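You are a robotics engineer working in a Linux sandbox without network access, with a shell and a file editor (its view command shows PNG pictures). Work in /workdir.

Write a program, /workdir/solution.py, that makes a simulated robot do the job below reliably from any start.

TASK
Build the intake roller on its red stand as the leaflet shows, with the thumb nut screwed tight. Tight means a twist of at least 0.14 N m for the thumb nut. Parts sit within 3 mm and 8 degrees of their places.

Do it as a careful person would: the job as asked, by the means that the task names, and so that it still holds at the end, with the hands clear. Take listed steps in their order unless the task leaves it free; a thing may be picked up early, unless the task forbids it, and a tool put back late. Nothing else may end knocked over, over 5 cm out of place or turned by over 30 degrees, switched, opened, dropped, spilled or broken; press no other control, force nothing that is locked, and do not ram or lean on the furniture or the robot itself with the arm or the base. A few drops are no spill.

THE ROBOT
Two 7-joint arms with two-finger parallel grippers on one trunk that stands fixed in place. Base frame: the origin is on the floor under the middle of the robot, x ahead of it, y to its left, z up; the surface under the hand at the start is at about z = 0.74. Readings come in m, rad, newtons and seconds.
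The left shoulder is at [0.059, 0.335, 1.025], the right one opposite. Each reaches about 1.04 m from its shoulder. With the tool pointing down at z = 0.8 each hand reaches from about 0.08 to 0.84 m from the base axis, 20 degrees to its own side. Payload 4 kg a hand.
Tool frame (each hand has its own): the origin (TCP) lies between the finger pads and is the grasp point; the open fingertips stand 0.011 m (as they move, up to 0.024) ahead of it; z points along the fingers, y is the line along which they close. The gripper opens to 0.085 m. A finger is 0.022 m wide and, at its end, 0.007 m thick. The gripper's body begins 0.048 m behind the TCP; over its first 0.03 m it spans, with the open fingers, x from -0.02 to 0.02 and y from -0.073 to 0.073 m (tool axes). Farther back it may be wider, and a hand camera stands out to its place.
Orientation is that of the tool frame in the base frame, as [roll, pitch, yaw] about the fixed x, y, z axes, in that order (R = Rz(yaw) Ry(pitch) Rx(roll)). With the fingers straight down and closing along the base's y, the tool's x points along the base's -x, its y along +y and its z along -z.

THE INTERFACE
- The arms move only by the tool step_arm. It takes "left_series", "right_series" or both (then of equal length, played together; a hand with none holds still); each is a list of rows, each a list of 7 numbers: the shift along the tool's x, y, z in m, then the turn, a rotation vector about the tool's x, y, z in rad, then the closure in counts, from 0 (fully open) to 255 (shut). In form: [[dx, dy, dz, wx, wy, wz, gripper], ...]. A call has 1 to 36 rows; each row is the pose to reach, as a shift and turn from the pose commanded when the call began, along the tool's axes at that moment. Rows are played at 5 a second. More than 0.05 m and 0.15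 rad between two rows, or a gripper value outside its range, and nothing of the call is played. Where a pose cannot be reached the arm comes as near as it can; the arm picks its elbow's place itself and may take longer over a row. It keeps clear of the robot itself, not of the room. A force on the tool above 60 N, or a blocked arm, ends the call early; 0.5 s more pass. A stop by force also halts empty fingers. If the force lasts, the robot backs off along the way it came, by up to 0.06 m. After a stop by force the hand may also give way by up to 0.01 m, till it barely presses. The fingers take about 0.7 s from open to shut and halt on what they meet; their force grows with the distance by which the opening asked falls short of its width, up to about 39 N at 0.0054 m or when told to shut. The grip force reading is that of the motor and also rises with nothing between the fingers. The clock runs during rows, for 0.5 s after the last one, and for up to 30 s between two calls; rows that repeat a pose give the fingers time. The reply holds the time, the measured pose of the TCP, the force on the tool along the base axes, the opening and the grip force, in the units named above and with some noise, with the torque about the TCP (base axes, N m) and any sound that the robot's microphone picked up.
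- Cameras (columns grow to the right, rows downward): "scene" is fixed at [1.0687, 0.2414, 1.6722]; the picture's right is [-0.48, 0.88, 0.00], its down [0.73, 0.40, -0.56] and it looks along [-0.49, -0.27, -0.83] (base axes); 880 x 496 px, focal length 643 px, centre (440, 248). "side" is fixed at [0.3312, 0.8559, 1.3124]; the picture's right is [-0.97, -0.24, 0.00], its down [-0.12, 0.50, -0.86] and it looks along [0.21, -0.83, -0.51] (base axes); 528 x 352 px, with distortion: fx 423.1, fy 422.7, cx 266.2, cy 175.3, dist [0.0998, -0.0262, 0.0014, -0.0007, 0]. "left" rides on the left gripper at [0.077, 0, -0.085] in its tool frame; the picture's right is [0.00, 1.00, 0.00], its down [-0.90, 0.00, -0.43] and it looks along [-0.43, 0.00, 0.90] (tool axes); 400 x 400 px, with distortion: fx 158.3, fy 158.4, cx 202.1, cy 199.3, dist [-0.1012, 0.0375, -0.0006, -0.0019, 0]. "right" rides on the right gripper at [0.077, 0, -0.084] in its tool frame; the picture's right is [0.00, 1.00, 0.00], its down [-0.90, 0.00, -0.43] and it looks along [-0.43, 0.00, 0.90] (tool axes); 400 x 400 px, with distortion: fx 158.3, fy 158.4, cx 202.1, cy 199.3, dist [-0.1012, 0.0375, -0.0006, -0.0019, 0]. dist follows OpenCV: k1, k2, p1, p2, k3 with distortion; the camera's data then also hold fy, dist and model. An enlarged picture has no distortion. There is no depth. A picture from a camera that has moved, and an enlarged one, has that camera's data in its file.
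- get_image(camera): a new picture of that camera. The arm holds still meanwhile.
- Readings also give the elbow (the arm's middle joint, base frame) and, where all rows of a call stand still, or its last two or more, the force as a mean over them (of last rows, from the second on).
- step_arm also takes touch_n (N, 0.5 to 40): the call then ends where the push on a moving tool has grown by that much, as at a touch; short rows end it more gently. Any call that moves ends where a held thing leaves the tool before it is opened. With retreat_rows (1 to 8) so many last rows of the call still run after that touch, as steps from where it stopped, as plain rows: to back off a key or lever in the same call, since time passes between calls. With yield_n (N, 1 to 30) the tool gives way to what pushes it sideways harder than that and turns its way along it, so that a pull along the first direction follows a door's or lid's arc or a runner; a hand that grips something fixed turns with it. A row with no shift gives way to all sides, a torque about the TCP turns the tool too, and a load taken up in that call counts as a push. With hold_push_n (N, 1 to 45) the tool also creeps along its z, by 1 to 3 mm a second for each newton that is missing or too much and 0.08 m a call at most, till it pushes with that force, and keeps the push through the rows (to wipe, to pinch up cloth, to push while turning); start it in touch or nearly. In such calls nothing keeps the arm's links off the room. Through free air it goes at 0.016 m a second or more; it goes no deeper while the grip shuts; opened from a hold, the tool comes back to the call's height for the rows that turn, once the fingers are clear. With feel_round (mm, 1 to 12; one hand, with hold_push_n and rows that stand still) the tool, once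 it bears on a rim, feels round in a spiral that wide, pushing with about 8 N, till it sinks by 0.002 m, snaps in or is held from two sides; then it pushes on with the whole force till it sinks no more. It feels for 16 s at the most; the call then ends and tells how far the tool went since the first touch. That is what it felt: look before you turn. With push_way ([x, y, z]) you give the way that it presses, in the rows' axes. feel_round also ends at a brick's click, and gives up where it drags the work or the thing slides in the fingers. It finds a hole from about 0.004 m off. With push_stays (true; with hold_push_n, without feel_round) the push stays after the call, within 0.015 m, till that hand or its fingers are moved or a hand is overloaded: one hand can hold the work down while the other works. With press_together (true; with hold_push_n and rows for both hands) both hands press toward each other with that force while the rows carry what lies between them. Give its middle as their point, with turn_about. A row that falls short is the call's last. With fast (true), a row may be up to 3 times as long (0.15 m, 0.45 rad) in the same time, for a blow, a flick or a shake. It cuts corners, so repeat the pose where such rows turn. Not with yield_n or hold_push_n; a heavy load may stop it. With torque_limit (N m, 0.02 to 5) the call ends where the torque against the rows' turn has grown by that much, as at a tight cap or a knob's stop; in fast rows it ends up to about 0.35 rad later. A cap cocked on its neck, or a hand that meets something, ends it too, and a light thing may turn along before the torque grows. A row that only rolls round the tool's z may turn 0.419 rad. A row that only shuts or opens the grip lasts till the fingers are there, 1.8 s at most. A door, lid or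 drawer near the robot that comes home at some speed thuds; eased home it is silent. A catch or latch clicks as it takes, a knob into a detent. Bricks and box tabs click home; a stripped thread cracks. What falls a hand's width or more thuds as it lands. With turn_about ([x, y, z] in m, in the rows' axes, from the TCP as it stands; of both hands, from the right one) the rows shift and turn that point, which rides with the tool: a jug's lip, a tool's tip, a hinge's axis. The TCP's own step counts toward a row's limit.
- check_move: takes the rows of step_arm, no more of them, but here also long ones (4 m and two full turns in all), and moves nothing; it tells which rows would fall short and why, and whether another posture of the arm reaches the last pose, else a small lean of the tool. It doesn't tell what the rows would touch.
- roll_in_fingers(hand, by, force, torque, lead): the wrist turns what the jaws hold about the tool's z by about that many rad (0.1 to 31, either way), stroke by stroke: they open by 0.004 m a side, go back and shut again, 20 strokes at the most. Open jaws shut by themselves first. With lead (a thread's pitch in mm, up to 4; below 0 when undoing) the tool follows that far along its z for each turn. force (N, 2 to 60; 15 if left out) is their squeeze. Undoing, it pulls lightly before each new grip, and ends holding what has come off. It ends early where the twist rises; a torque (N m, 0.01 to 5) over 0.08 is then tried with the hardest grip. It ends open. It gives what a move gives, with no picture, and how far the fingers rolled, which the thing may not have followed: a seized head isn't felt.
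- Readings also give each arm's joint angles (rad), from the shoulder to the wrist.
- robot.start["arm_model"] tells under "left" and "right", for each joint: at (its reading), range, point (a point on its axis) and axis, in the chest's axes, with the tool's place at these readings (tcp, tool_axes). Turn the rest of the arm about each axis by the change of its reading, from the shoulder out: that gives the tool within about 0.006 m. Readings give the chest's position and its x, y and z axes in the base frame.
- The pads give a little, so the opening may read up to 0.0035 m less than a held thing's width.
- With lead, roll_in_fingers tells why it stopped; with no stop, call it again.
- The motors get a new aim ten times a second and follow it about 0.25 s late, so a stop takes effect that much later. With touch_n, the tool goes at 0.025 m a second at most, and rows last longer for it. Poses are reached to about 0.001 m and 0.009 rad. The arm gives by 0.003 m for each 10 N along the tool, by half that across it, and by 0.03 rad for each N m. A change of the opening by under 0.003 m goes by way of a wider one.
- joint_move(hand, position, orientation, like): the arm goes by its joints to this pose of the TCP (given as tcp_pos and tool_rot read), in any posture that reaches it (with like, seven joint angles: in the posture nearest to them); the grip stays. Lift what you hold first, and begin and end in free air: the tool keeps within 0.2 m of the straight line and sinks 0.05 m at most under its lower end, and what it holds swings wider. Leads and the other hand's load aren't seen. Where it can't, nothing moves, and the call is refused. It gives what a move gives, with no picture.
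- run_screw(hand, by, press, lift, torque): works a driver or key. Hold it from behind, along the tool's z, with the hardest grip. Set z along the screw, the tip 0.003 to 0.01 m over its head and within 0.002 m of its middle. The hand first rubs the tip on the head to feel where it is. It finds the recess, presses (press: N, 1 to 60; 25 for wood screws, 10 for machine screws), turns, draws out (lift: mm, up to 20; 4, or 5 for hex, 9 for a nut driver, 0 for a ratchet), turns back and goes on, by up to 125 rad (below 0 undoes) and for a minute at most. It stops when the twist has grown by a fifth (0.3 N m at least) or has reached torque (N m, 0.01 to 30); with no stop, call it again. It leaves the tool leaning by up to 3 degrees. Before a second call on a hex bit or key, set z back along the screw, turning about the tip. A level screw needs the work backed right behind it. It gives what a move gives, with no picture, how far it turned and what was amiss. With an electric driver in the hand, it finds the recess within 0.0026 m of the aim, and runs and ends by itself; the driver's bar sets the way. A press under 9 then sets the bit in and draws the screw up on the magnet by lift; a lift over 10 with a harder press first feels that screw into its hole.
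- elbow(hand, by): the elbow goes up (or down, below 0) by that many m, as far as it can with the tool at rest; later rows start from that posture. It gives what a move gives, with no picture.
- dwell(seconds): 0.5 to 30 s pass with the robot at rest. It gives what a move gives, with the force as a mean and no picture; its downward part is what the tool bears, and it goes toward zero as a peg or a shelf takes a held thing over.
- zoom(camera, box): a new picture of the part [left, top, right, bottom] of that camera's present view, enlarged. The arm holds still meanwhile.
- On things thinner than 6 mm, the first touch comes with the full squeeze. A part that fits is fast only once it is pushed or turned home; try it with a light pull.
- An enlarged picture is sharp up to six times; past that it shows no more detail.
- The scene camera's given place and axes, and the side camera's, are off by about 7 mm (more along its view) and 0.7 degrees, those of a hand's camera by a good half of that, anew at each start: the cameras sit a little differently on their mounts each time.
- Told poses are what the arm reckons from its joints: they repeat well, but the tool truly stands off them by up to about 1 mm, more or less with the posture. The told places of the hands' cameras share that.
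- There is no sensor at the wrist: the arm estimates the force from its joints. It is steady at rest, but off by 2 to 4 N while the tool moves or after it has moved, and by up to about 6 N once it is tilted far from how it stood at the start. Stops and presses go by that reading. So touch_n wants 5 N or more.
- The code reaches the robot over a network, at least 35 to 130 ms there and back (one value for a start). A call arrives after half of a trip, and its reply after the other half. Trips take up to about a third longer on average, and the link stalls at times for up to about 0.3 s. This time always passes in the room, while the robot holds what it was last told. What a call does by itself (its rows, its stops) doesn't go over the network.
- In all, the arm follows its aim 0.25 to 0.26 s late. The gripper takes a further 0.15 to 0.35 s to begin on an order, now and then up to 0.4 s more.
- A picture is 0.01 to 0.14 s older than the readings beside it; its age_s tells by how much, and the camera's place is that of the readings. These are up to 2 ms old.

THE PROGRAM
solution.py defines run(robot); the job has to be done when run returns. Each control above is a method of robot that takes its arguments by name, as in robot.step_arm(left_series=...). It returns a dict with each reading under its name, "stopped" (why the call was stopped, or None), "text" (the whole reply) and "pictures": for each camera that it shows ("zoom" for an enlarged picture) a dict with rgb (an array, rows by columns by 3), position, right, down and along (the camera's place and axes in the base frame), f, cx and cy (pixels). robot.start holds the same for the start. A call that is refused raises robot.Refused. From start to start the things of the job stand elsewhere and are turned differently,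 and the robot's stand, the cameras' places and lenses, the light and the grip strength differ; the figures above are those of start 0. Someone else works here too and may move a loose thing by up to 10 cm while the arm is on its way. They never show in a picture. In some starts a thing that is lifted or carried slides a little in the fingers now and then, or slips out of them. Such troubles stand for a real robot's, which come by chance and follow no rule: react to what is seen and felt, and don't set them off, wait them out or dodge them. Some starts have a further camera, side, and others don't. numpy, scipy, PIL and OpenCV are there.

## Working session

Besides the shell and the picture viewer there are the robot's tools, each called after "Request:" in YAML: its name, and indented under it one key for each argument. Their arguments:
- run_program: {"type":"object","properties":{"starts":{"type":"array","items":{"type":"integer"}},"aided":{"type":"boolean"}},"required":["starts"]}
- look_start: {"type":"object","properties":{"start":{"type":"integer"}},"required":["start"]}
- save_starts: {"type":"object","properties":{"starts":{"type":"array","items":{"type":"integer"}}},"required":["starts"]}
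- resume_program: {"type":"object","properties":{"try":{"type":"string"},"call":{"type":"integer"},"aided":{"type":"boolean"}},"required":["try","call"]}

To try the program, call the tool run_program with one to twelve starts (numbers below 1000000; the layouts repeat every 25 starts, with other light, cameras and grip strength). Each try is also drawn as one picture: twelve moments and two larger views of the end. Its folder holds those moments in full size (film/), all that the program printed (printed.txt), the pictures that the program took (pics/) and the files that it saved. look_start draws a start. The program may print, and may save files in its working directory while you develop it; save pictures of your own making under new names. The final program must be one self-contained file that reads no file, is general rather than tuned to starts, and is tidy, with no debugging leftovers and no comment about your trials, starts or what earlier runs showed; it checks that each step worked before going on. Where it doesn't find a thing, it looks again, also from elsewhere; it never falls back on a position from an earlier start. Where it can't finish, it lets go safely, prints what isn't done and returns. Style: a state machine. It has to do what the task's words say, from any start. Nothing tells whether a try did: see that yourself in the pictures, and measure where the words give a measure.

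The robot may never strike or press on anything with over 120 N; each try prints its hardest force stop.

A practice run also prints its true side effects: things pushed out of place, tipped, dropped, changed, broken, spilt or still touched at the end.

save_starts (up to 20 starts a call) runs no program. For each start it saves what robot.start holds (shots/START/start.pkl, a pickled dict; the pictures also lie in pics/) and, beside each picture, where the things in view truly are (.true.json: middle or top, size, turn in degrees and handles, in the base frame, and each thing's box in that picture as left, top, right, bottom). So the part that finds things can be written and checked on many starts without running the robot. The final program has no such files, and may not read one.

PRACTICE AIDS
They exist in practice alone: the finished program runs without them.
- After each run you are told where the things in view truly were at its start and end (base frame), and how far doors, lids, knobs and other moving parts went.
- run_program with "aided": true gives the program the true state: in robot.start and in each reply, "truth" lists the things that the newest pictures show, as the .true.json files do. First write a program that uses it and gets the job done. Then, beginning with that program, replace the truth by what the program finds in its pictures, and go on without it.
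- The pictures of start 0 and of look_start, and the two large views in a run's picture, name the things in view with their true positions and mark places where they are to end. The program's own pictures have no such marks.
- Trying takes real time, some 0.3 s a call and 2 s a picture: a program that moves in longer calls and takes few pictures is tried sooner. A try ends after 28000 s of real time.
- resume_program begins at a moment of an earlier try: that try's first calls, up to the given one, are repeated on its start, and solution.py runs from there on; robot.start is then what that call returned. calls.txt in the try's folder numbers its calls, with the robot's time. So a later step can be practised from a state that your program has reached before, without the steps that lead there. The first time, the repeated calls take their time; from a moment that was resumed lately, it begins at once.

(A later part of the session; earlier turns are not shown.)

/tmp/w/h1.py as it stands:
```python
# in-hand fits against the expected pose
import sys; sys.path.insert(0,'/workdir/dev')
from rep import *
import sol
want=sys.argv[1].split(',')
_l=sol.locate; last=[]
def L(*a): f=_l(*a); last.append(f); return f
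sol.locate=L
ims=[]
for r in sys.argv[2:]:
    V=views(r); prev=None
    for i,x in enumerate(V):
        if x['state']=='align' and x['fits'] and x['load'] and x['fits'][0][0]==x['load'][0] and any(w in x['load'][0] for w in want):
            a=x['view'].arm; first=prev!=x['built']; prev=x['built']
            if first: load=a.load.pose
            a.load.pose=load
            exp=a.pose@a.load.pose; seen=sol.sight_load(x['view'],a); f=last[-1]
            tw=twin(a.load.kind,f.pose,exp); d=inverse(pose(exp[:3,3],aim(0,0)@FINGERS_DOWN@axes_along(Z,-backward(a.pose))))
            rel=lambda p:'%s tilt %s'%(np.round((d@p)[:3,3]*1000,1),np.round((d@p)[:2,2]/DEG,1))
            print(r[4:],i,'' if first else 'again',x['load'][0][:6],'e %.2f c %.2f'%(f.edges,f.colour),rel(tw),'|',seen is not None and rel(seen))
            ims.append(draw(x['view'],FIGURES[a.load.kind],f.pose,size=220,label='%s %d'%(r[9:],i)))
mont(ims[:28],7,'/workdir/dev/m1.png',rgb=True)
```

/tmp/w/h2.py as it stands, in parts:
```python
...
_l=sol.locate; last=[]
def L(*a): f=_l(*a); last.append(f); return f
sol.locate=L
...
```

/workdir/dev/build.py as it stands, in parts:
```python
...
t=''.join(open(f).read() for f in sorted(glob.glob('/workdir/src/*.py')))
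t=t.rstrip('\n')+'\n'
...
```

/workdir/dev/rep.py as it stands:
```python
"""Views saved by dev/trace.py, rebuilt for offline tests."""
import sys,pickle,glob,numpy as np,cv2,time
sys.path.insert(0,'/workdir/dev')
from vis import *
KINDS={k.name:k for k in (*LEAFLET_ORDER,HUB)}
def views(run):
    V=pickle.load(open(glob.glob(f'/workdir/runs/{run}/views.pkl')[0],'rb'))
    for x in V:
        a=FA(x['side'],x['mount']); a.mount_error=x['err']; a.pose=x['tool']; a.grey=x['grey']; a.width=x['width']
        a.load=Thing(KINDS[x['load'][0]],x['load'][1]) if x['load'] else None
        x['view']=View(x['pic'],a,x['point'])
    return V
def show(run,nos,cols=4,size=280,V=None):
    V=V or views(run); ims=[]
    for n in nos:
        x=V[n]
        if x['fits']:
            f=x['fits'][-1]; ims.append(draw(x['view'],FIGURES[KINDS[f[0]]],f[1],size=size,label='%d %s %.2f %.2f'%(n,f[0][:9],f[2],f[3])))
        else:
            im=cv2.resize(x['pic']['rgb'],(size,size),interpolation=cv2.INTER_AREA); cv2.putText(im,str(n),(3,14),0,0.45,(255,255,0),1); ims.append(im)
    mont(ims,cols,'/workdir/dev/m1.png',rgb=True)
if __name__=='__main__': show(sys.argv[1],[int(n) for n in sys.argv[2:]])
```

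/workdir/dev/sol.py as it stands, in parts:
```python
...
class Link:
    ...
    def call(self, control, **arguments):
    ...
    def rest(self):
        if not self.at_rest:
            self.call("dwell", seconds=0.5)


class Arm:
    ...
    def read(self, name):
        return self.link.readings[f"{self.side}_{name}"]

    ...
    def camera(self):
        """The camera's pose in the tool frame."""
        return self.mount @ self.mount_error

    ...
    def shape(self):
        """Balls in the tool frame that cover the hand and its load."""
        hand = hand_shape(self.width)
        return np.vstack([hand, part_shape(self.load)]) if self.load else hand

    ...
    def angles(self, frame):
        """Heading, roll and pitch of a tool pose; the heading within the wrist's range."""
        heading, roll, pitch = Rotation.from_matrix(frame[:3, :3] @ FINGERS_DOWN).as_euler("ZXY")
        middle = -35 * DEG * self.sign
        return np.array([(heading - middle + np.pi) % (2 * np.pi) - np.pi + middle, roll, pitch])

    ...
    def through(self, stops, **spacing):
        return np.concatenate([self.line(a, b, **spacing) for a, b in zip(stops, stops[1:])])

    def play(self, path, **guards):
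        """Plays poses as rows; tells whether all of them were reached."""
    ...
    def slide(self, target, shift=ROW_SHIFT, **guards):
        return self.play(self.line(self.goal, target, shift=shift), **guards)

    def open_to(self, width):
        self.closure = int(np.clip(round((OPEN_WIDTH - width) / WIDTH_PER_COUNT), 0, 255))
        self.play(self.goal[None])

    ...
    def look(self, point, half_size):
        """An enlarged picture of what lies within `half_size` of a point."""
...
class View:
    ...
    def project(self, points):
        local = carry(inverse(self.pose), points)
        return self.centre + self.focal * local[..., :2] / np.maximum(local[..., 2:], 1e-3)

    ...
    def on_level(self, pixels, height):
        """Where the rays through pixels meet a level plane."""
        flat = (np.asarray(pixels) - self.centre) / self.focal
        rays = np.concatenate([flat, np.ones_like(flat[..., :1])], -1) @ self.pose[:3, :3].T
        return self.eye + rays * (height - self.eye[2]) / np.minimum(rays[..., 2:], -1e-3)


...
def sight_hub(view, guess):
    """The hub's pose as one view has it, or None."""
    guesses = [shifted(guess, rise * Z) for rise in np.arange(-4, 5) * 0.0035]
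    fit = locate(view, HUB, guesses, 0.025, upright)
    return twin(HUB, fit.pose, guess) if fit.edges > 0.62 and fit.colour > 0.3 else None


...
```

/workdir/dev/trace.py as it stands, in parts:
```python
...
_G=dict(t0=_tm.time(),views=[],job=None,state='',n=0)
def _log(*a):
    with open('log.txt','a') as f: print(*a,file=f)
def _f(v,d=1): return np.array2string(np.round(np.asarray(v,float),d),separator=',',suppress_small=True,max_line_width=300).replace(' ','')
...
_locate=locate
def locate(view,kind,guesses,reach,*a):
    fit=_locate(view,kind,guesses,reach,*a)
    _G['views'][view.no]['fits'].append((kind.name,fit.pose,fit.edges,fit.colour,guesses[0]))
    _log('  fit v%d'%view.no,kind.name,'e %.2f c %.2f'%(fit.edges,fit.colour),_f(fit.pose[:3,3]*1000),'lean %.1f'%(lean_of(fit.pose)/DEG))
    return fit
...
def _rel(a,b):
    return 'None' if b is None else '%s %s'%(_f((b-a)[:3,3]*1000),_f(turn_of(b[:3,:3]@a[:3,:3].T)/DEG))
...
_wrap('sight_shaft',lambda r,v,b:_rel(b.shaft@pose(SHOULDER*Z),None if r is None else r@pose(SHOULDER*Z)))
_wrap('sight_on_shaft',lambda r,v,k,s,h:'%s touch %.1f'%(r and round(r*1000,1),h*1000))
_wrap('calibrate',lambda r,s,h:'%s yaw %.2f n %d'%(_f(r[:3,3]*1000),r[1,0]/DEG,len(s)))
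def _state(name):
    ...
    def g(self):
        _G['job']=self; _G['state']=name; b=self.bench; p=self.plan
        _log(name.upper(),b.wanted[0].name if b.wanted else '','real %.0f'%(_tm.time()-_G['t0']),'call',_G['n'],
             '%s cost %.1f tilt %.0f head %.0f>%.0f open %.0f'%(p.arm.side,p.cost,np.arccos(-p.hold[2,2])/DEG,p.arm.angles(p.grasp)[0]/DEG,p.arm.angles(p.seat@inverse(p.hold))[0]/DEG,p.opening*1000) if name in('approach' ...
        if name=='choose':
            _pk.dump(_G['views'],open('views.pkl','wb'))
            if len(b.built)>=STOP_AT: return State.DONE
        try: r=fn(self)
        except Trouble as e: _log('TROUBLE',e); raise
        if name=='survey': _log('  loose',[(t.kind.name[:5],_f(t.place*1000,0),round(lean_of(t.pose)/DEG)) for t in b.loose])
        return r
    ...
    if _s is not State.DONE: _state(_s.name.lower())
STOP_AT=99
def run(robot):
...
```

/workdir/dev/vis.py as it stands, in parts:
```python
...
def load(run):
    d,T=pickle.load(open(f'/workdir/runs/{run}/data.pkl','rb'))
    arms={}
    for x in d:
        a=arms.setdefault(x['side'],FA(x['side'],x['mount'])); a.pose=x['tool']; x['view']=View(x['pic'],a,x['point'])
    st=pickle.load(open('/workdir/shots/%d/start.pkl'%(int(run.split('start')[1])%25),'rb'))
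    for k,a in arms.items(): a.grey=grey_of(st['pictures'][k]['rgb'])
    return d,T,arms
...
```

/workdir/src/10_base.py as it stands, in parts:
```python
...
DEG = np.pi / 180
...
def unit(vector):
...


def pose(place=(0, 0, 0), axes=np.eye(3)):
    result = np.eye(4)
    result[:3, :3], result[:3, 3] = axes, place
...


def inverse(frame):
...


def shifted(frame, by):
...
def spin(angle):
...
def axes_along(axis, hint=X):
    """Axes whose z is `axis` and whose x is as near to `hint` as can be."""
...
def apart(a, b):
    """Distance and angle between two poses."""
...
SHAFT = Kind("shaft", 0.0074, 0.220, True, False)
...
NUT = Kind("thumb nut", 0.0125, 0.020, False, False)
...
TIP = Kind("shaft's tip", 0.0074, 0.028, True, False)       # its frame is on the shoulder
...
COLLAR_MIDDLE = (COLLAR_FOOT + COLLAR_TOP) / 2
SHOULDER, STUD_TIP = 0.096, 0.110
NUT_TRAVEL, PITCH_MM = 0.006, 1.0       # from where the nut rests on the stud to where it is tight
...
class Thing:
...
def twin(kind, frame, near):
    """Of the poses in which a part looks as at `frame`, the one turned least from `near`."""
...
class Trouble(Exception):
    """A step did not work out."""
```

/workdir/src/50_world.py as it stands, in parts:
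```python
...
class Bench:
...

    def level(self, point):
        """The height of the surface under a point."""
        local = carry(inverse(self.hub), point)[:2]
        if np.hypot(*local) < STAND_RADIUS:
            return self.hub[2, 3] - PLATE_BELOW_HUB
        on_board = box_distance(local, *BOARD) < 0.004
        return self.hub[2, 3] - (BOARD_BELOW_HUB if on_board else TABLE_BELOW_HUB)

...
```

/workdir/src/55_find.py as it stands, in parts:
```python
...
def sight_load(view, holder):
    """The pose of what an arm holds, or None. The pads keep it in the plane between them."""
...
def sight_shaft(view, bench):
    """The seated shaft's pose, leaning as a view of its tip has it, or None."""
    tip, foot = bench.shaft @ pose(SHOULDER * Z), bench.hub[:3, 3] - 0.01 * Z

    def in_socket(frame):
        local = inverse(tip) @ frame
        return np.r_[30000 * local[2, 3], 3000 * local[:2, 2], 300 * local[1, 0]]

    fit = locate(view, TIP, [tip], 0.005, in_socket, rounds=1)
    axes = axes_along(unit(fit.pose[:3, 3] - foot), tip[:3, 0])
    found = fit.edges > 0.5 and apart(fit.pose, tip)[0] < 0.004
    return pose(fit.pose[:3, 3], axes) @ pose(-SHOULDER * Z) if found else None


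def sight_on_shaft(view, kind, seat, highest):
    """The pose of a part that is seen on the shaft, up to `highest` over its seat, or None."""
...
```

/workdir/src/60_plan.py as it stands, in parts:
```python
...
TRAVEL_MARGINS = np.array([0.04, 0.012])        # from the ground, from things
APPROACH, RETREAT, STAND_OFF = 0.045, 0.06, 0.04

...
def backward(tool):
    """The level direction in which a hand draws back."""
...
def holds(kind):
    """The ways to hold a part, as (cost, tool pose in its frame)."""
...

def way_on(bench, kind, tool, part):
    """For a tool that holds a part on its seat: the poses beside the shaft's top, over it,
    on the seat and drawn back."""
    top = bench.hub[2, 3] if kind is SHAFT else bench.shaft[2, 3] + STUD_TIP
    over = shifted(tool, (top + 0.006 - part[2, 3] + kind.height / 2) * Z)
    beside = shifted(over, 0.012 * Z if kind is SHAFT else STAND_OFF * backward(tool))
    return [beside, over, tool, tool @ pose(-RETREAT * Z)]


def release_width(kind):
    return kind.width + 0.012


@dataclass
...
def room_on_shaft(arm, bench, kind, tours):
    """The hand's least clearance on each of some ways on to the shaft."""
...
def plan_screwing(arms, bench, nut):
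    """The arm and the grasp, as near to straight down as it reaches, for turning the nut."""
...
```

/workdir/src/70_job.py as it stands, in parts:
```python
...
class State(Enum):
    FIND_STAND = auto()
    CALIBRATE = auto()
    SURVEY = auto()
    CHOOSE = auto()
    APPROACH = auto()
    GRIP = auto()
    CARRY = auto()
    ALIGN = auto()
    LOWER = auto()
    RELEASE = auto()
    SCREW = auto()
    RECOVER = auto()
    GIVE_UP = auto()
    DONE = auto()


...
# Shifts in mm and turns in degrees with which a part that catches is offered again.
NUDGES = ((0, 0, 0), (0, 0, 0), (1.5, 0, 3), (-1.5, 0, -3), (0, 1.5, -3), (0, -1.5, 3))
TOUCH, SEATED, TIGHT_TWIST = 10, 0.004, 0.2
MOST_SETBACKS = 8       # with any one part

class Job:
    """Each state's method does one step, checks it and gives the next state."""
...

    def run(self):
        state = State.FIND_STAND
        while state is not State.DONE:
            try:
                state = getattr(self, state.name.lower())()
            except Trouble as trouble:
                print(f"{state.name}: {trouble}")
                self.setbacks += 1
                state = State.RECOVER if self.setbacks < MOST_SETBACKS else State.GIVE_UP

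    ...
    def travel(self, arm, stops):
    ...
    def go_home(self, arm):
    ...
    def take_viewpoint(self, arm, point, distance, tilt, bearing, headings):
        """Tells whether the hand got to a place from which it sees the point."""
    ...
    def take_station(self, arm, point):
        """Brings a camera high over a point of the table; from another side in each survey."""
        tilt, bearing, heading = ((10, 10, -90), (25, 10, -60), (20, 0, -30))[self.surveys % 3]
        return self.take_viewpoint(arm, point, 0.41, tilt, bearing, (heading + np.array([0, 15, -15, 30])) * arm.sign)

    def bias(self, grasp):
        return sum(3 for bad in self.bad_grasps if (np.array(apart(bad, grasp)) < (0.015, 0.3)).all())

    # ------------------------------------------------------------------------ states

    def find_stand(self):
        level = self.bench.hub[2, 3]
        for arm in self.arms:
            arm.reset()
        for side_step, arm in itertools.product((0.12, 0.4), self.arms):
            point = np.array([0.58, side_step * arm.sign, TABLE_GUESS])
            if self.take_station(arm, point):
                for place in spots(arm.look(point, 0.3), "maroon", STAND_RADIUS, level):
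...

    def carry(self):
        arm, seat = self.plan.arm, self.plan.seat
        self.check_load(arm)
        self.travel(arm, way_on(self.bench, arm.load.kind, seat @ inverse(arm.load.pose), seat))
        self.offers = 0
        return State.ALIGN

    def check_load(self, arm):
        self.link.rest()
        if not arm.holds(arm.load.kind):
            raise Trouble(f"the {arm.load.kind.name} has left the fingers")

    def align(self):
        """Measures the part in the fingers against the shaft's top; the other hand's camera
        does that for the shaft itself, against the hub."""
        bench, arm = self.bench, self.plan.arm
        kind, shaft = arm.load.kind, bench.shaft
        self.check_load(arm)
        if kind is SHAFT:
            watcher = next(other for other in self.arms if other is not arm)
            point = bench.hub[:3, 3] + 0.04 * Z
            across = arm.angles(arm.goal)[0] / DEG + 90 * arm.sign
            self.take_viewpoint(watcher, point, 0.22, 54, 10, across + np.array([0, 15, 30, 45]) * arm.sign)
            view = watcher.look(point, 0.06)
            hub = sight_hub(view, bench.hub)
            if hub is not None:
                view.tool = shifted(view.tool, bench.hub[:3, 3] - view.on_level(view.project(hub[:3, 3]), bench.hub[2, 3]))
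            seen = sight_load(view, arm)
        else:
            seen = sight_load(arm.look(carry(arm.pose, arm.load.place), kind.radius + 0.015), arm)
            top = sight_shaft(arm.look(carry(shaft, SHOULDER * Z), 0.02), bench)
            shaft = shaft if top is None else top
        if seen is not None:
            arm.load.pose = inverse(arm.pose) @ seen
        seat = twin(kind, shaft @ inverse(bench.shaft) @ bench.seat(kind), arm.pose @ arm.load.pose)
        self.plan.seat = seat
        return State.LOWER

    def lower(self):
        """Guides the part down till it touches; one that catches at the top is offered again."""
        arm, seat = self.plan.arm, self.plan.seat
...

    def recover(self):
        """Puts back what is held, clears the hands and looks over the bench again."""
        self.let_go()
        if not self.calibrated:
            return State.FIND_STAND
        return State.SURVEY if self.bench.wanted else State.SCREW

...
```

View /workdir/dev/m1.png

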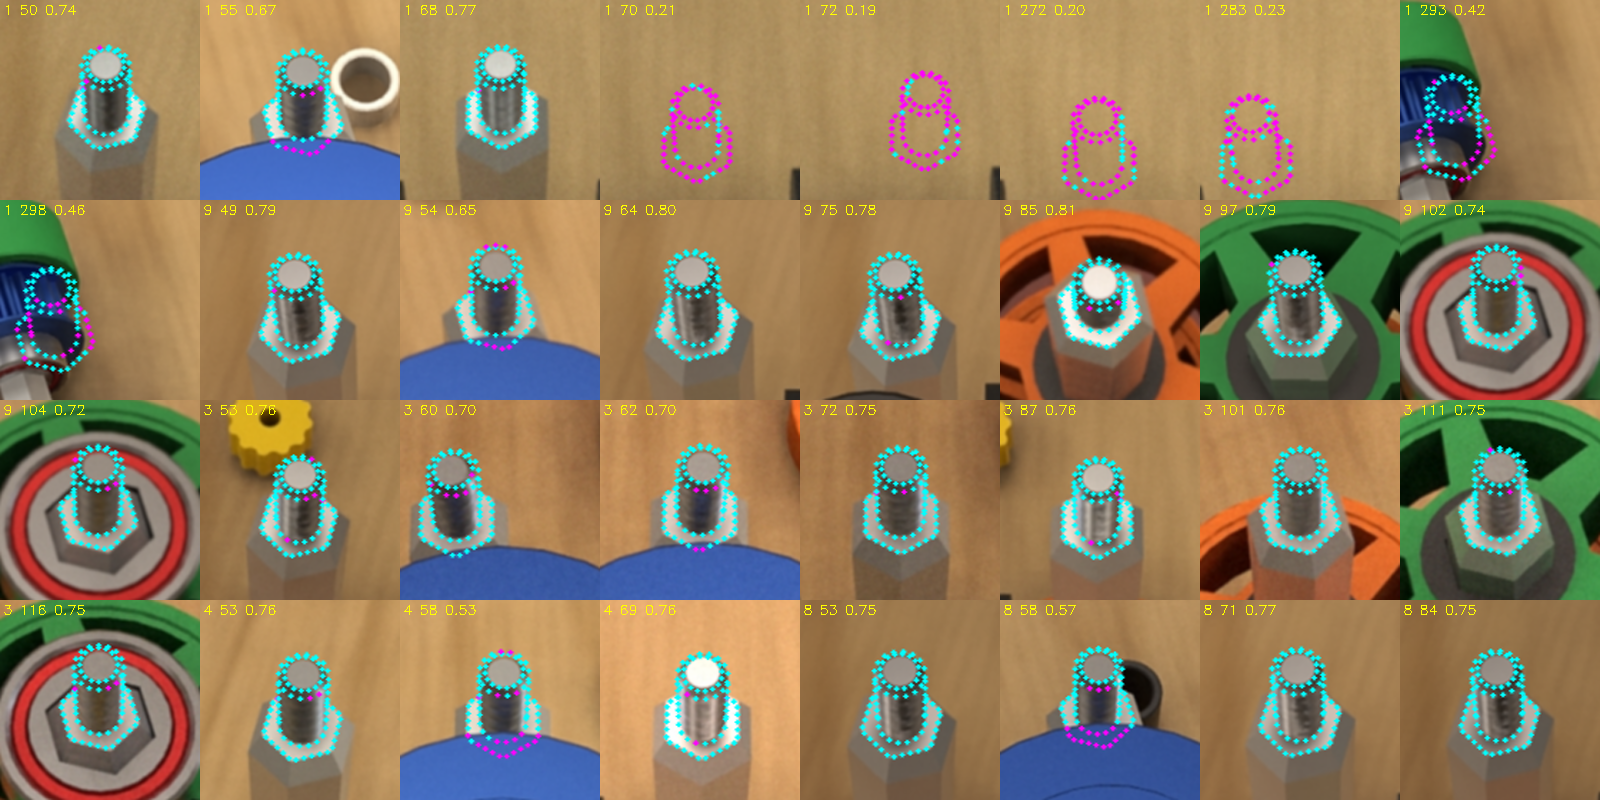

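```bash
cd /workdir && awk '/^CARRY toothed/,/^RELEASE toothed/' runs/017_start3/log.txt | cut -c1-170;  grep -A16 '^CARRY orange' runs/017_start3/log.txt | tail -17| cut -c1-170; python - <<'E'
import sys; sys.path.insert(0,'dev')
import rep,numpy as np
V=rep.views('017_start3')
for i in (59,60,61,62,91,92,93,94): print(i,V[i]['call'],V[i]['pic'].get('age_s'),np.round(V[i]['tool'][:3,3]*1000,1),np.round(np.array(V[i]['pic']['position'])*1000,1), np.round(V[i]['tool'][:3,2],4))
rep.show('017_start3',[59,60,61,62,91,92,93,94],V=V)
E
```

```text
CARRY toothed pulley real 341 call 149 
  #151 step_ r 11 t 254.0 [605.2,-128.9,1008.3] F [1.,-2.,-3.] w 41.7 q [-0.61,0.99,-1.11,1.35,-0.1,1.01,1.47]  
ALIGN toothed pulley real 346 call 151 
  fit v59 toothed pulley e 0.83 c 1.00 [604.6,-120.9,992.5] lean 0.3
  sight_load [-0.2,-0.6,0.] [0.,0.,-0.5]
  fit v60 shaft e 0.39 c 0.00 [602.1,-79.7,866.7] lean 1.8
  sight_shaft [-5.7,0.6,-0.1] [-0.2,-1.8,-0.]
LOWER toothed pulley real 351 call 154 
  #155 step_ r 3 t 257.4 [603.6,-87.6,1008.2] F [1.,-1.,-3.] w 41.7 q [-0.53,0.97,-1.11,1.38,-0.09,0.93,1.45]  
  #156 step_ r 11 t 259.4 [603.9,-87.7,1002.3] F [2.,-1.,-2.] w 41.7 q [-0.55,0.99,-1.11,1.4,-0.09,0.9,1.46] stopped in row 7 (right hand): the force on the tool changed 
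  #158 step_ r 4 t 261.9 [603.6,-128.3,1007.9] F [-0.,-0.,-4.] w 41.7 q [-0.61,0.98,-1.12,1.38,-0.09,0.98,1.49]  
ALIGN toothed pulley real 360 call 158 
  fit v61 toothed pulley e 0.81 c 1.00 [604.6,-119.7,992.] lean 2.0
  sight_load [-0.,0.1,0.] [0.,-0.,-0.]
  fit v62 shaft e 0.42 c 0.00 [604.9,-79.5,866.8] lean 0.3
  sight_shaft [-0.,1.1,0.] [-0.3,-0.,0.]
LOWER toothed pulley real 364 call 161 
  #162 step_ r 3 t 265.3 [605.3,-87.6,1008.4] F [1.,-1.,-3.] w 41.7 q [-0.52,0.97,-1.1,1.35,-0.1,0.95,1.43]  
  #163 step_ r 11 t 268.2 [605.5,-87.9,977.7] F [2.,-0.,-4.] w 41.7 q [-0.52,1.02,-1.08,1.38,-0.08,0.91,1.46]  
  #164 step_ r 32 t 275.2 [605.2,-86.8,823.4] F [-1.,-0.,4.] w 41.7 q [-0.5,1.28,-1.,1.45,0.,0.7,1.62]  
RELEASE toothed pulley real 386 call 165 
CARRY orange wheel real 662 call 281 
  #283 step_ r 10 t 466.5 [592.6,-126.,1007.3] F [-0.,-1.,-4.] w 50.3 q [-0.71,0.85,-1.12,1.66,-0.21,0.64,1.38]  
ALIGN orange wheel real 666 call 283 
  fit v91 orange wheel e 0.79 c 0.93 [594.9,-118.3,991.5] lean 0.5
  sight_load [-0.,0.4,0.] [-0.,0.,0.2]
  fit v92 shaft e 0.32 c 0.00 [606.7,-83.9,866.7] lean 2.8
  sight_shaft [3.9,-8.2,-0.2] [2.6,1.2,0.]
LOWER orange wheel real 670 call 286 
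  #287 step_ r 2 t 469.9 [606.3,-94.,1007.4] F [-0.,-1.,-4.] w 50.3 q [-0.63,0.9,-1.11,1.61,-0.22,0.62,1.36]  
  #288 step_ r 11 t 471.9 [606.6,-93.9,1001.3] F [-1.,-1.,-2.] w 50.3 q [-0.63,0.91,-1.11,1.62,-0.22,0.6,1.36] stopped in row 7 (right hand): the force on the tool change
  #290 step_ r 4 t 474.5 [595.1,-133.1,1007.5] F [-1.,-0.,-3.] w 50.3 q [-0.74,0.9,-1.14,1.64,-0.21,0.66,1.4]  
ALIGN orange wheel real 682 call 290 
  fit v93 orange wheel e 0.78 c 0.89 [597.,-124.3,991.6] lean 3.3
  sight_load [0.,0.,0.] [0.,-0.,0.]
  fit v94 shaft e 0.31 c 0.00 [605.,-79.1,866.8] lean 0.6
  sight_shaft [0.2,1.9,-0.] [-0.6,0.1,-0.]
LOWER orange wheel real 688 call 293 
59 153 0.033 [ 604.8 -129.  1008.6] [ 603.8 -153.3 1119.9] [-0.0002  0.8111 -0.5849]
60 154 0.045 [ 604.8 -129.  1008.6] [ 603.8 -153.4 1119.9] [-0.0002  0.8111 -0.5849]
61 160 0.028 [ 604.3 -127.8 1008.5] [ 599.8 -151.6 1120.1] [ 0.0139  0.8058 -0.592 ]
62 161 0.026 [ 604.3 -127.8 1008.5] [ 599.8 -151.6 1120.1] [ 0.0139  0.8058 -0.592 ]
91 285 0.038 [ 592.9 -126.1 1007.6] [ 585.7 -149.1 1119.2] [ 0.2107  0.7802 -0.589 ]
92 286 0.047 [ 592.9 -126.1 1007.6] [ 585.7 -149.1 1119.2] [ 0.2107  0.7802 -0.589 ]
93 292 0.019 [ 595.3 -132.9 1007.5] [ 590.1 -161.1 1118. ] [ 0.2016  0.8067 -0.5555]
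94 293 0.048 [ 595.3 -132.9 1007.5] [ 590.1 -161.1 1118. ] [ 0.2016  0.8067 -0.5555]
```

View /workdir/dev/m1.png

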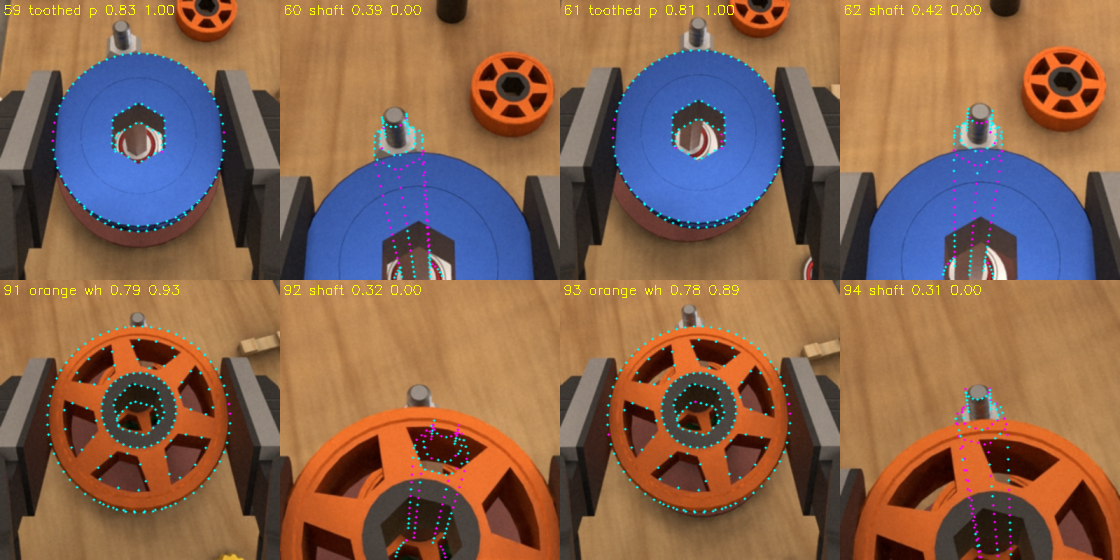

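```bash
cd /workdir && cat > dev/ed.py <<'E'
def sub(p,a,b):
    p='/workdir/'+p; t=open(p).read(); assert t.count(a)==1,(p,a,t.count(a)); open(p,'w').write(t.replace(a,b))
def cut(p,a,b,new):
    p='/workdir/'+p; t=open(p).read(); i=t.index(a); j=t.index(b,i) if b else len(t); open(p,'w').write(t[:i]+new+t[j:])
E
python - <<'E'
import sys; sys.path.insert(0,'dev')
from ed import *
sub('src/55_find.py','''    fit = locate(view, TIP, [tip], 0.005, in_socket, rounds=1)
    axes = axes_along(unit(fit.pose[:3, 3] - foot), tip[:3, 0])
    found = fit.edges > 0.5 and apart(fit.pose, tip)[0] < 0.004
    return pose(fit.pose[:3, 3], axes) @ pose(-SHOULDER * Z) if found else None
''','''    fit = locate(view, TIP, [tip], 0.009, in_socket, rounds=1)
    axes = axes_along(unit(fit.pose[:3, 3] - foot), tip[:3, 0])
    return pose(fit.pose[:3, 3], axes) @ pose(-SHOULDER * Z) if fit.edges > 0.58 else None
''')
sub('src/50_world.py','''    def level(self, point):''','''    def mouth(self, kind):
        """How far over its seat the next part stands when it begins to enter."""
        rim = self.hub[2, 3] if kind is SHAFT else self.shaft[2, 3] + (STUD_TIP if kind is NUT else SHOULDER)
        return rim - self.seat(kind)[2, 3] + kind.height / 2

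    def level(self, point):''')
cut('src/60_plan.py','def way_on(','def release_width(','''def way_on(bench, kind, tool, part):
    """For a tool that holds a part on its seat: the poses beside the shaft's tip, with the tip in
    the camera's view past the part, then over the tip, on the seat and drawn back."""
    rise = bench.mouth(kind) + 0.006 + (kind not in (SHAFT, NUT)) * (STUD_TIP - SHOULDER)
    over, back = shifted(tool, rise * part[:3, 2]), backward(tool)
    eye = carry(tool, EYE) - part[:3, 3]
    slope = (eye @ back + kind.radius) / (eye[2] - kind.height / 2)
    stand_off = max(0.04, kind.radius + 0.01 + slope * (kind.height + 0.022))
    beside = shifted(over, 0.012 * Z if kind is SHAFT else stand_off * back)
    return [beside, over, tool, tool @ pose(-RETREAT * Z)]


''')
sub('src/60_plan.py','APPROACH, RETREAT, STAND_OFF = 0.045, 0.06, 0.04','APPROACH, RETREAT = 0.045, 0.06\nEYE = np.array([0.077, 0, -0.085])              # about where a hand\'s camera sits')
sub('src/70_job.py','''    ALIGN = auto()
    LOWER = auto()
    RELEASE = auto()
''','''    ALIGN = auto()
    OFFER = auto()
    LOWER = auto()
    RELEASE = auto()
    REGRIP = auto()
''')
cut('src/70_job.py','NUDGES =','MOST_SETBACKS','''NUDGES = ((0, 0, 0), (0, 0, 0), (1.4, 0, 3), (-1.4, 0, -3), (0.7, 1.2, -3), (-0.7, -1.2, 3), (-0.7, 1.2, 5), (0.7, -1.2, -5))
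LIGHT_TOUCH, TOUCH = 6, 10
SEATED, TIGHT_TWIST = 0.003, 0.2
''')
cut('src/70_job.py','    def carry(self):','    def recover(self):','''    def carry(self):
        """Brings the part beside the shaft's tip; the other hand comes to watch the shaft itself."""
        arm, seat = self.plan.arm, self.plan.seat
        self.check_load()
        self.travel(arm, way_on(self.bench, arm.load.kind, seat @ inverse(arm.load.pose), seat))
        if arm.load.kind is SHAFT:
            across = arm.angles(arm.goal)[0] / DEG + np.array([90, 105, 120, 135]) * arm.sign
            self.take_viewpoint(self.other_arm, self.bench.hub[:3, 3] + 0.04 * Z, 0.22, 54, 10, across)
        return State.ALIGN

    def align(self):
        """Measures the part in the fingers and the shaft's tip with the same camera."""
        bench, arm = self.bench, self.plan.arm
        kind, shaft = arm.load.kind, bench.shaft
        self.measure_load()
        if kind is not SHAFT:
            shaft = sight_shaft(arm.look(carry(shaft, SHOULDER * Z), 0.02), bench)
            if shaft is None:
                raise Trouble("the shaft's tip is not in its place")
        self.plan.seat = twin(kind, shaft @ inverse(bench.shaft) @ bench.seat(kind), arm.pose @ arm.load.pose)
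        self.offers = 0
        return State.OFFER

    def offer(self):
        """Enters the part with a light touch; one that catches is offered again, a little aside."""
        bench, arm, seat = self.bench, self.plan.arm, self.plan.seat
        kind, (x, y, angle) = arm.load.kind, NUDGES[self.offers]
        tool = shifted(seat, np.array([x, y, 0]) / 1000) @ spin(angle * DEG) @ inverse(arm.load.pose)
        beside, over, _, _ = way_on(bench, kind, tool, seat)
        if not self.offers:
            if room_on_shaft(arm, bench, kind, np.array([[beside, over, tool]]))[0] < -0.003:
                raise Trouble(f"the {kind.name} has turned too far in the fingers")
            arm.slide(over, shift=0.02)
        mouth, depth = bench.mouth(kind), self.safe_depth
        high, near, deep = (shifted(tool, (mouth + rise) * seat[:3, 2]) for rise in (0.005, 0.002, -depth - 0.002))
        if arm.play(arm.through([arm.goal, high, near], shift=0.004), touch_n=TOUCH):
            drift = (arm.pose - near)[:3, 3] * [1, 1, 0]
            arm.play(arm.through([near, shifted(near, -drift), shifted(deep, -drift)], shift=0.0015),
                     touch_n=LIGHT_TOUCH if kind is NUT else TOUCH)
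        if not arm.holds(kind):
            return State.RELEASE
        if self.rise < mouth - depth:
            return State.LOWER
        self.offers += 1
        if self.offers < len(NUDGES):
            arm.slide(shifted(arm.goal, 0.005 * Z))
            self.measure_load()
            return State.OFFER
        if kind not in (SHAFT, NUT) and self.rise < mouth + 0.003:
            return State.RELEASE        # lifting a part that is wedged would draw the shaft out
        arm.slide(over, shift=0.01)
        arm.slide(beside, shift=0.02)
        raise Trouble(f"the {kind.name} does not go on")

    def lower(self):
        """Guides the part down to its seat, for as long as it gives."""
        arm, kind = self.plan.arm, self.plan.arm.load.kind
        seat = self.plan.seat = twin(kind, self.bench.seat(kind), arm.pose @ arm.load.pose)
        before = np.inf
        while self.rise < before - 0.002 and arm.holds(kind):
            before = self.rise
            arm.slide(shifted(seat @ inverse(arm.load.pose), -0.005 * Z), shift=0.005, touch_n=TOUCH)
            if self.rise < SEATED:
                break
        return State.RELEASE

    def release(self):
        """Lets go, draws back and looks where the part is on the shaft."""
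        bench, arm = self.bench, self.plan.arm
        kind, rise, seat = arm.load.kind, max(self.rise, 0), self.bench.seat(arm.load.kind)
        self.plan.hold, arm.load = arm.load.pose, None
        arm.slide(shifted(arm.goal, (arm.pose - arm.goal)[2, 3] * Z))
        arm.open_to(release_width(kind))
        arm.slide(arm.goal @ pose(-RETREAT * Z), shift=0.02)
        seen = self.find_on_shaft(arm, kind, seat, rise)
        if seen is None:
            raise Trouble(f"the {kind.name} is not on the stand")
        if seen[2, 3] > seat[2, 3] + SEATED:
            self.plan.thing.pose = twin(kind, seen, self.plan.seat)
            return State.REGRIP if self.bear_setback() else State.GIVE_UP
        bench.built.append(Thing(kind, seat))
        self.setbacks, self.bad_grasps = 0, []
        return State.CHOOSE if bench.wanted else State.SCREW

    def regrip(self):
        """Takes hold again of a part that hangs over its seat."""
        arm, thing = self.plan.arm, self.plan.thing
        kind, seat = thing.kind, self.plan.seat
        grasp = shifted(seat, (thing.pose - seat)[2, 3] * Z) @ inverse(self.plan.hold)
        self.travel(arm, [grasp @ pose(-RETREAT * Z), grasp])
        if arm.slide(grasp, shift=0.005, touch_n=TOUCH):
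            arm.open_to(0)
        arm.load = Thing(kind, inverse(arm.pose) @ thing.pose)
        if not arm.holds(kind):
            return State.RELEASE
        if self.rise < self.bench.mouth(kind) - self.safe_depth:
            return State.LOWER
        beside, over, _, _ = way_on(self.bench, kind, seat @ inverse(self.plan.hold), seat)
        arm.slide(over, shift=0.01)
        arm.slide(beside, shift=0.02)
        return State.ALIGN

    def screw(self):
        """Turns the nut till the twist is there, and looks whether it has come right down."""
        bench, nut = self.bench, self.bench.built[-1]
        for arm in self.arms:
            self.go_home(arm)
        arm, grasp = plan_screwing(self.arms, bench, nut)
        arm.open_to(release_width(NUT))
        self.travel(arm, [grasp @ pose(-0.015 * Z), grasp])
        tight = arm.slide(grasp, shift=0.005, touch_n=TOUCH) and self.roll(arm, 60, TIGHT_TWIST)
        arm.open_to(release_width(NUT))
        arm.slide(arm.goal @ pose(-0.02 * Z))
        seat = shifted(bench.seat(NUT), -NUT_TRAVEL * Z)
        seen = self.find_on_shaft(arm, NUT, seat, NUT_TRAVEL)
        if seen is None:
            bench.built.pop()
            raise Trouble("the thumb nut is not on the stud")
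        nut.pose = shifted(seat, (seen - seat)[2, 3] * Z)
        if not tight or seen[2, 3] > seat[2, 3] + SEATED:
            raise Trouble("the thumb nut has not come tight")
        self.go_home(arm)
        print("The roller is built and the thumb nut is tight.")
        return State.DONE

''')
sub('src/70_job.py','''    # ------------------------------------------------------------------------ states
''','''    def roll(self, arm, most, twist):
        """Rolls the nut in the fingers by up to `most` rad; tells whether the twist was reached."""
        for _ in range(round(most / 15)):
            reply = self.link.call("roll_in_fingers", hand=arm.side, by=15, force=15, torque=twist, lead=PITCH_MM)
            arm.goal = arm.pose
            if reply["stopped"]:
                return "torque asked for" in reply["stopped"]
        return False

    # ------------------------------------------------------------------------ checks

    @property
    def other_arm(self):
        return next(arm for arm in self.arms if arm is not self.plan.arm)

    @property
    def rise(self):
        """How far the held part is over its seat."""
        arm = self.plan.arm
        return (arm.pose @ arm.load.pose - self.plan.seat)[2, 3]

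    @property
    def safe_depth(self):
        """How far the held part must have entered to be past its lead-in."""
        return 0.012 if self.plan.thing.kind is SHAFT else 0.005

    def bear_setback(self):
        """Counts a setback; tells whether to go on."""
        self.setbacks += 1
        return self.setbacks < MOST_SETBACKS

    def check_load(self):
        self.link.rest()
        if not self.plan.arm.holds(self.plan.thing.kind):
            raise Trouble(f"the {self.plan.thing.kind.name} has left the fingers")

    def measure_load(self):
        """Looks how the part sits in the fingers; the shaft is measured against the hub."""
        arm, hub = self.plan.arm, self.bench.hub
        self.check_load()
        if arm.load.kind is SHAFT:
            view = self.other_arm.look(hub[:3, 3] + 0.04 * Z, 0.06)
            seen = sight_hub(view, hub)
            if seen is not None:
                view.tool = shifted(view.tool, hub[:3, 3] - view.on_level(view.project(seen[:3, 3]), hub[2, 3]))
        else:
            view = arm.look(carry(arm.pose, arm.load.place), arm.load.kind.radius + 0.015)
        seen = sight_load(view, arm)
        if seen is not None:
            arm.load.pose = inverse(arm.pose) @ seen

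    def find_on_shaft(self, arm, kind, seat, highest):
        """A part's pose on the shaft, or None. Unless it is plainly on its seat, it is looked at
        from the side as well."""
        middle = carry(seat, (COLLAR_MIDDLE if kind is SHAFT else highest / 2) * Z)
        half_size = kind.radius + 0.02 + highest / 2
        seen = sight_on_shaft(arm.look(middle, half_size), kind, seat, highest)
        if seen is None or abs(seen - seat)[2, 3] > SEATED:
            headings = arm.angles(arm.goal)[0] / DEG + np.array([0, 20, -20, 40, -40])
            if self.take_viewpoint(arm, middle, 0.18 + highest / 2, 66, 10, headings):
                seen = sight_on_shaft(arm.look(middle, half_size), kind, seat, highest)
        return seen

    # ------------------------------------------------------------------------ states
''')
sub('src/70_job.py','''                self.setbacks += 1
                state = State.RECOVER if self.setbacks < MOST_SETBACKS else State.GIVE_UP''','''                state = State.RECOVER if self.bear_setback() else State.GIVE_UP''')
sub('src/70_job.py','''            self.setbacks += 1
            return State.CHOOSE if self.setbacks < MOST_SETBACKS else State.GIVE_UP''','''            return State.CHOOSE if self.bear_setback() else State.GIVE_UP''')
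# trace
sub('dev/trace.py','''def locate(view,kind,guesses,reach,*a):
    fit=_locate(view,kind,guesses,reach,*a)''','''def locate(view,kind,guesses,reach,*a,**k):
    fit=_locate(view,kind,guesses,reach,*a,**k)''')
sub('dev/trace.py',"'e %.2f c %.2f'%(fit.edges,fit.colour)","'e %.2f c %.2f s %.0f'%(fit.edges,fit.colour,fit.score)")
sub('dev/trace.py',"'%s touch %.1f'%(r and round(r*1000,1),h*1000)","'%s touch %.1f'%(_rel(s,r),h*1000)")
sub('dev/trace.py',"""        if name=='choose':
""","""        if name in('offer','lower','release') and p.arm.load: _log('  rise %.1f mouth %.1f'%(1000*self.rise,1000*b.mouth(p.arm.load.kind)),'track',_f((p.arm.pose-p.arm.goal)[:3,3]*1000))
        _save(self,name)
        if name=='choose':
""")
cut('dev/trace.py','STOP_AT=99',None,'''STOP_AT=99; RESUME=None
import io as _io
_NAMED={k:v for k,v in list(globals().items()) if isinstance(v,Kind) or (isinstance(v,type) and v in(Job,Link,Arm,Linkage,Bench,Thing,Plan))}
def _save(job,name):
    class P(_pk.Pickler):
        def persistent_id(s,o):
            if o is job.link.robot: return 'robot'
            if o is job.link.readings: return 'readings'
            if isinstance(o,(Kind,type)): return next((k for k,v in _NAMED.items() if v is o),None)
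    f=_io.BytesIO(); lens=[a.lens for a in job.arms]
    for a in job.arms: a.lens=dict(a.lens,rgb=np.zeros(a.lens['rgb'].shape[:2]+(0,),np.uint8))
    P(f).dump(job)
    for a,l in zip(job.arms,lens): a.lens=l
    with open('states.pkl','ab') as o: _pk.dump((_G['n'],name,f.getvalue()),o)
def _load(robot,run,call,state=None):
    readings=dict(robot.start)
    class U(_pk.Unpickler):
        def persistent_load(s,k): return robot if k=='robot' else readings if k=='readings' else _NAMED[k]
    with open('/workdir/runs/%s/states.pkl'%run,'rb') as f:
        while True:
            n,name,data=_pk.load(f)
            if n==call: break
    _G['n']=n
    return U(_io.BytesIO(data)).load(),State[(state or name).upper()]
def run(robot):
    try:
        if RESUME:
            job,state=_load(robot,*RESUME); HOOK(job); job.run(state)
        else: Job(robot).run()
    except Exception: _log(_tb.format_exc()); print('CRASH',_tb.format_exc()[-200:])
    finally: _pk.dump(_G['views'],open('views.pkl','wb')); _log('END real %.0f'%(_tm.time()-_G['t0']))
def HOOK(job): pass
''')
sub('src/70_job.py','''    def run(self):
        state = State.FIND_STAND
''','''    def run(self, state=State.FIND_STAND):
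''')
E
python dev/build.py; cat /tmp/w/p1.py; sed -i 's/def L(\*a): f=_l(\*a)/def L(*a,**k): f=_l(*a,**k)/' /tmp/w/h1.py /tmp/w/h2.py; python /tmp/w/h4.py seat 017_start{9,3,4,8,15}
```

```text
1660 lines
import sys,time; sys.path.insert(0,'/workdir/dev')
import sol as M, numpy as np
from sol import *
from fake import Fake
from truth import true_things
np.set_printoptions(precision=2,suppress=True,linewidth=200)
for s in map(int,sys.argv[1:]):
    f=Fake(s,M); arms=list(f.arms.values())
    for a in arms:
        a.link.readings.update({a.side+'_tcp_pos':a.home[:3,3],a.side+'_tool_rot':Rotation.from_matrix(a.home[:3,:3]).as_euler('xyz'),a.side+'_joint angles':a.home_joints}); a.goal=a.home
    hub,things=true_things(M,f.start['truth']); b=Bench(hub,arms); b.loose=things
    row=[]; t0=time.time()
    for k in LEAFLET_ORDER:
        c=[t for t in b.loose if t.kind is (GREEN if k is ORANGE else k)]
        if not c: row.append(k.name[:3]+' unseen'); b.built.append(Thing(k,b.seat(k))); continue
        th=c[0]
        P=[p for p in (plan_move(a,b,th,lambda g:0) for a in arms) if p]
        if P:
            p=min(P,key=lambda p:p.cost); tl=np.degrees(np.arccos(-p.hold[2,2]))
            row.append('%s %s%.1f t%.0f h%.0f>%.0f'%(k.name[:3],p.arm.side[0],p.cost,tl,p.arm.angles(p.grasp)[0]/DEG,p.arm.angles(p.seat@inverse(p.hold))[0]/DEG))
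        else: row.append('%s NONE %s lean %.0f'%(k.name,(th.place-hub[:3,3]).round(2),lean_of(th.pose)/DEG))
        b.loose.remove(th); b.built.append(Thing(k,b.seat(k)))
    print(s,'%.0fs'%(time.time()-t0),' | '.join(row),flush=True)
print(arms[0].home_joints)
start9 sha 0.66/0.97 -1.3 | bal 0.63/0.75 -0.9 | too 0.64/0.81 1.3 | gre 0.65/0.84 -1.2 | sho 0.65/0.67 0.8 | ora 0.66/0.88 -1.3 | lon 0.62/0.67 -0.5 | ora 0.65/0.88 -1.5 | sho 0.60/0.88 3.3 | gre 0.69/1.00 -1.8 | bal 0.80/0.92 -1.0 | thu 0.51/0.00 -13.8X | thu 0.50/0.00 -11.6X
start3 sha 0.54/0.47 0.2 | bal 0.62/0.79 0.1 | too 0.66/0.83 1.2 | gre 0.66/0.88 -0.8 | sho 0.69/0.71 2.6 | ora 0.67/0.88 -1.3 | lon 0.63/0.71 -0.4 | ora 0.66/0.88 -1.0 | sho 0.67/0.71 1.3 | gre 0.71/1.00 -1.8 | bal 0.78/0.96 -0.5 | thu 0.80/1.00 0.2 | thu 0.75/0.94 -1.2
start4 sha 0.67/0.95 -0.3 | bal 0.67/0.79 -0.4 | too 0.66/0.83 0.6 | gre 0.65/0.88 -0.3 | sho 0.71/0.71 2.4 | ora 0.69/0.88 -0.3
start8 sha 0.64/0.97 0.1 | bal 0.62/0.75 -0.0 | too 0.67/0.79 1.1 | gre 0.63/0.88 -0.4 | sho 0.64/0.71 1.9 | ora 0.67/0.88 -0.7 | lon 0.62/0.69 0.7 | ora 0.68/0.88 -0.7 | sho 0.67/0.67 2.3 | gre 0.72/1.00 -1.2 | bal 0.77/0.95 -0.6 | thu 0.83/1.00 0.5 | thu 0.79/1.00 -0.2
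start15 sha 0.63/0.97 -1.0 | bal 0.66/0.77 -0.5 | too 0.67/0.83 0.3 | gre 0.64/0.88 -1.5 | sho 0.67/0.71 1.7 | ora 0.67/0.88 -1.3 | lon 0.64/0.71 -0.2 | ora 0.65/0.88 -1.0 | sho 0.69/0.07 0.8X | gre 0.72/1.00 -1.5 | bal 0.79/0.92 -0.8 | thu 0.76/1.00 0.5 | thu 0.75/0.99 -0.6
```

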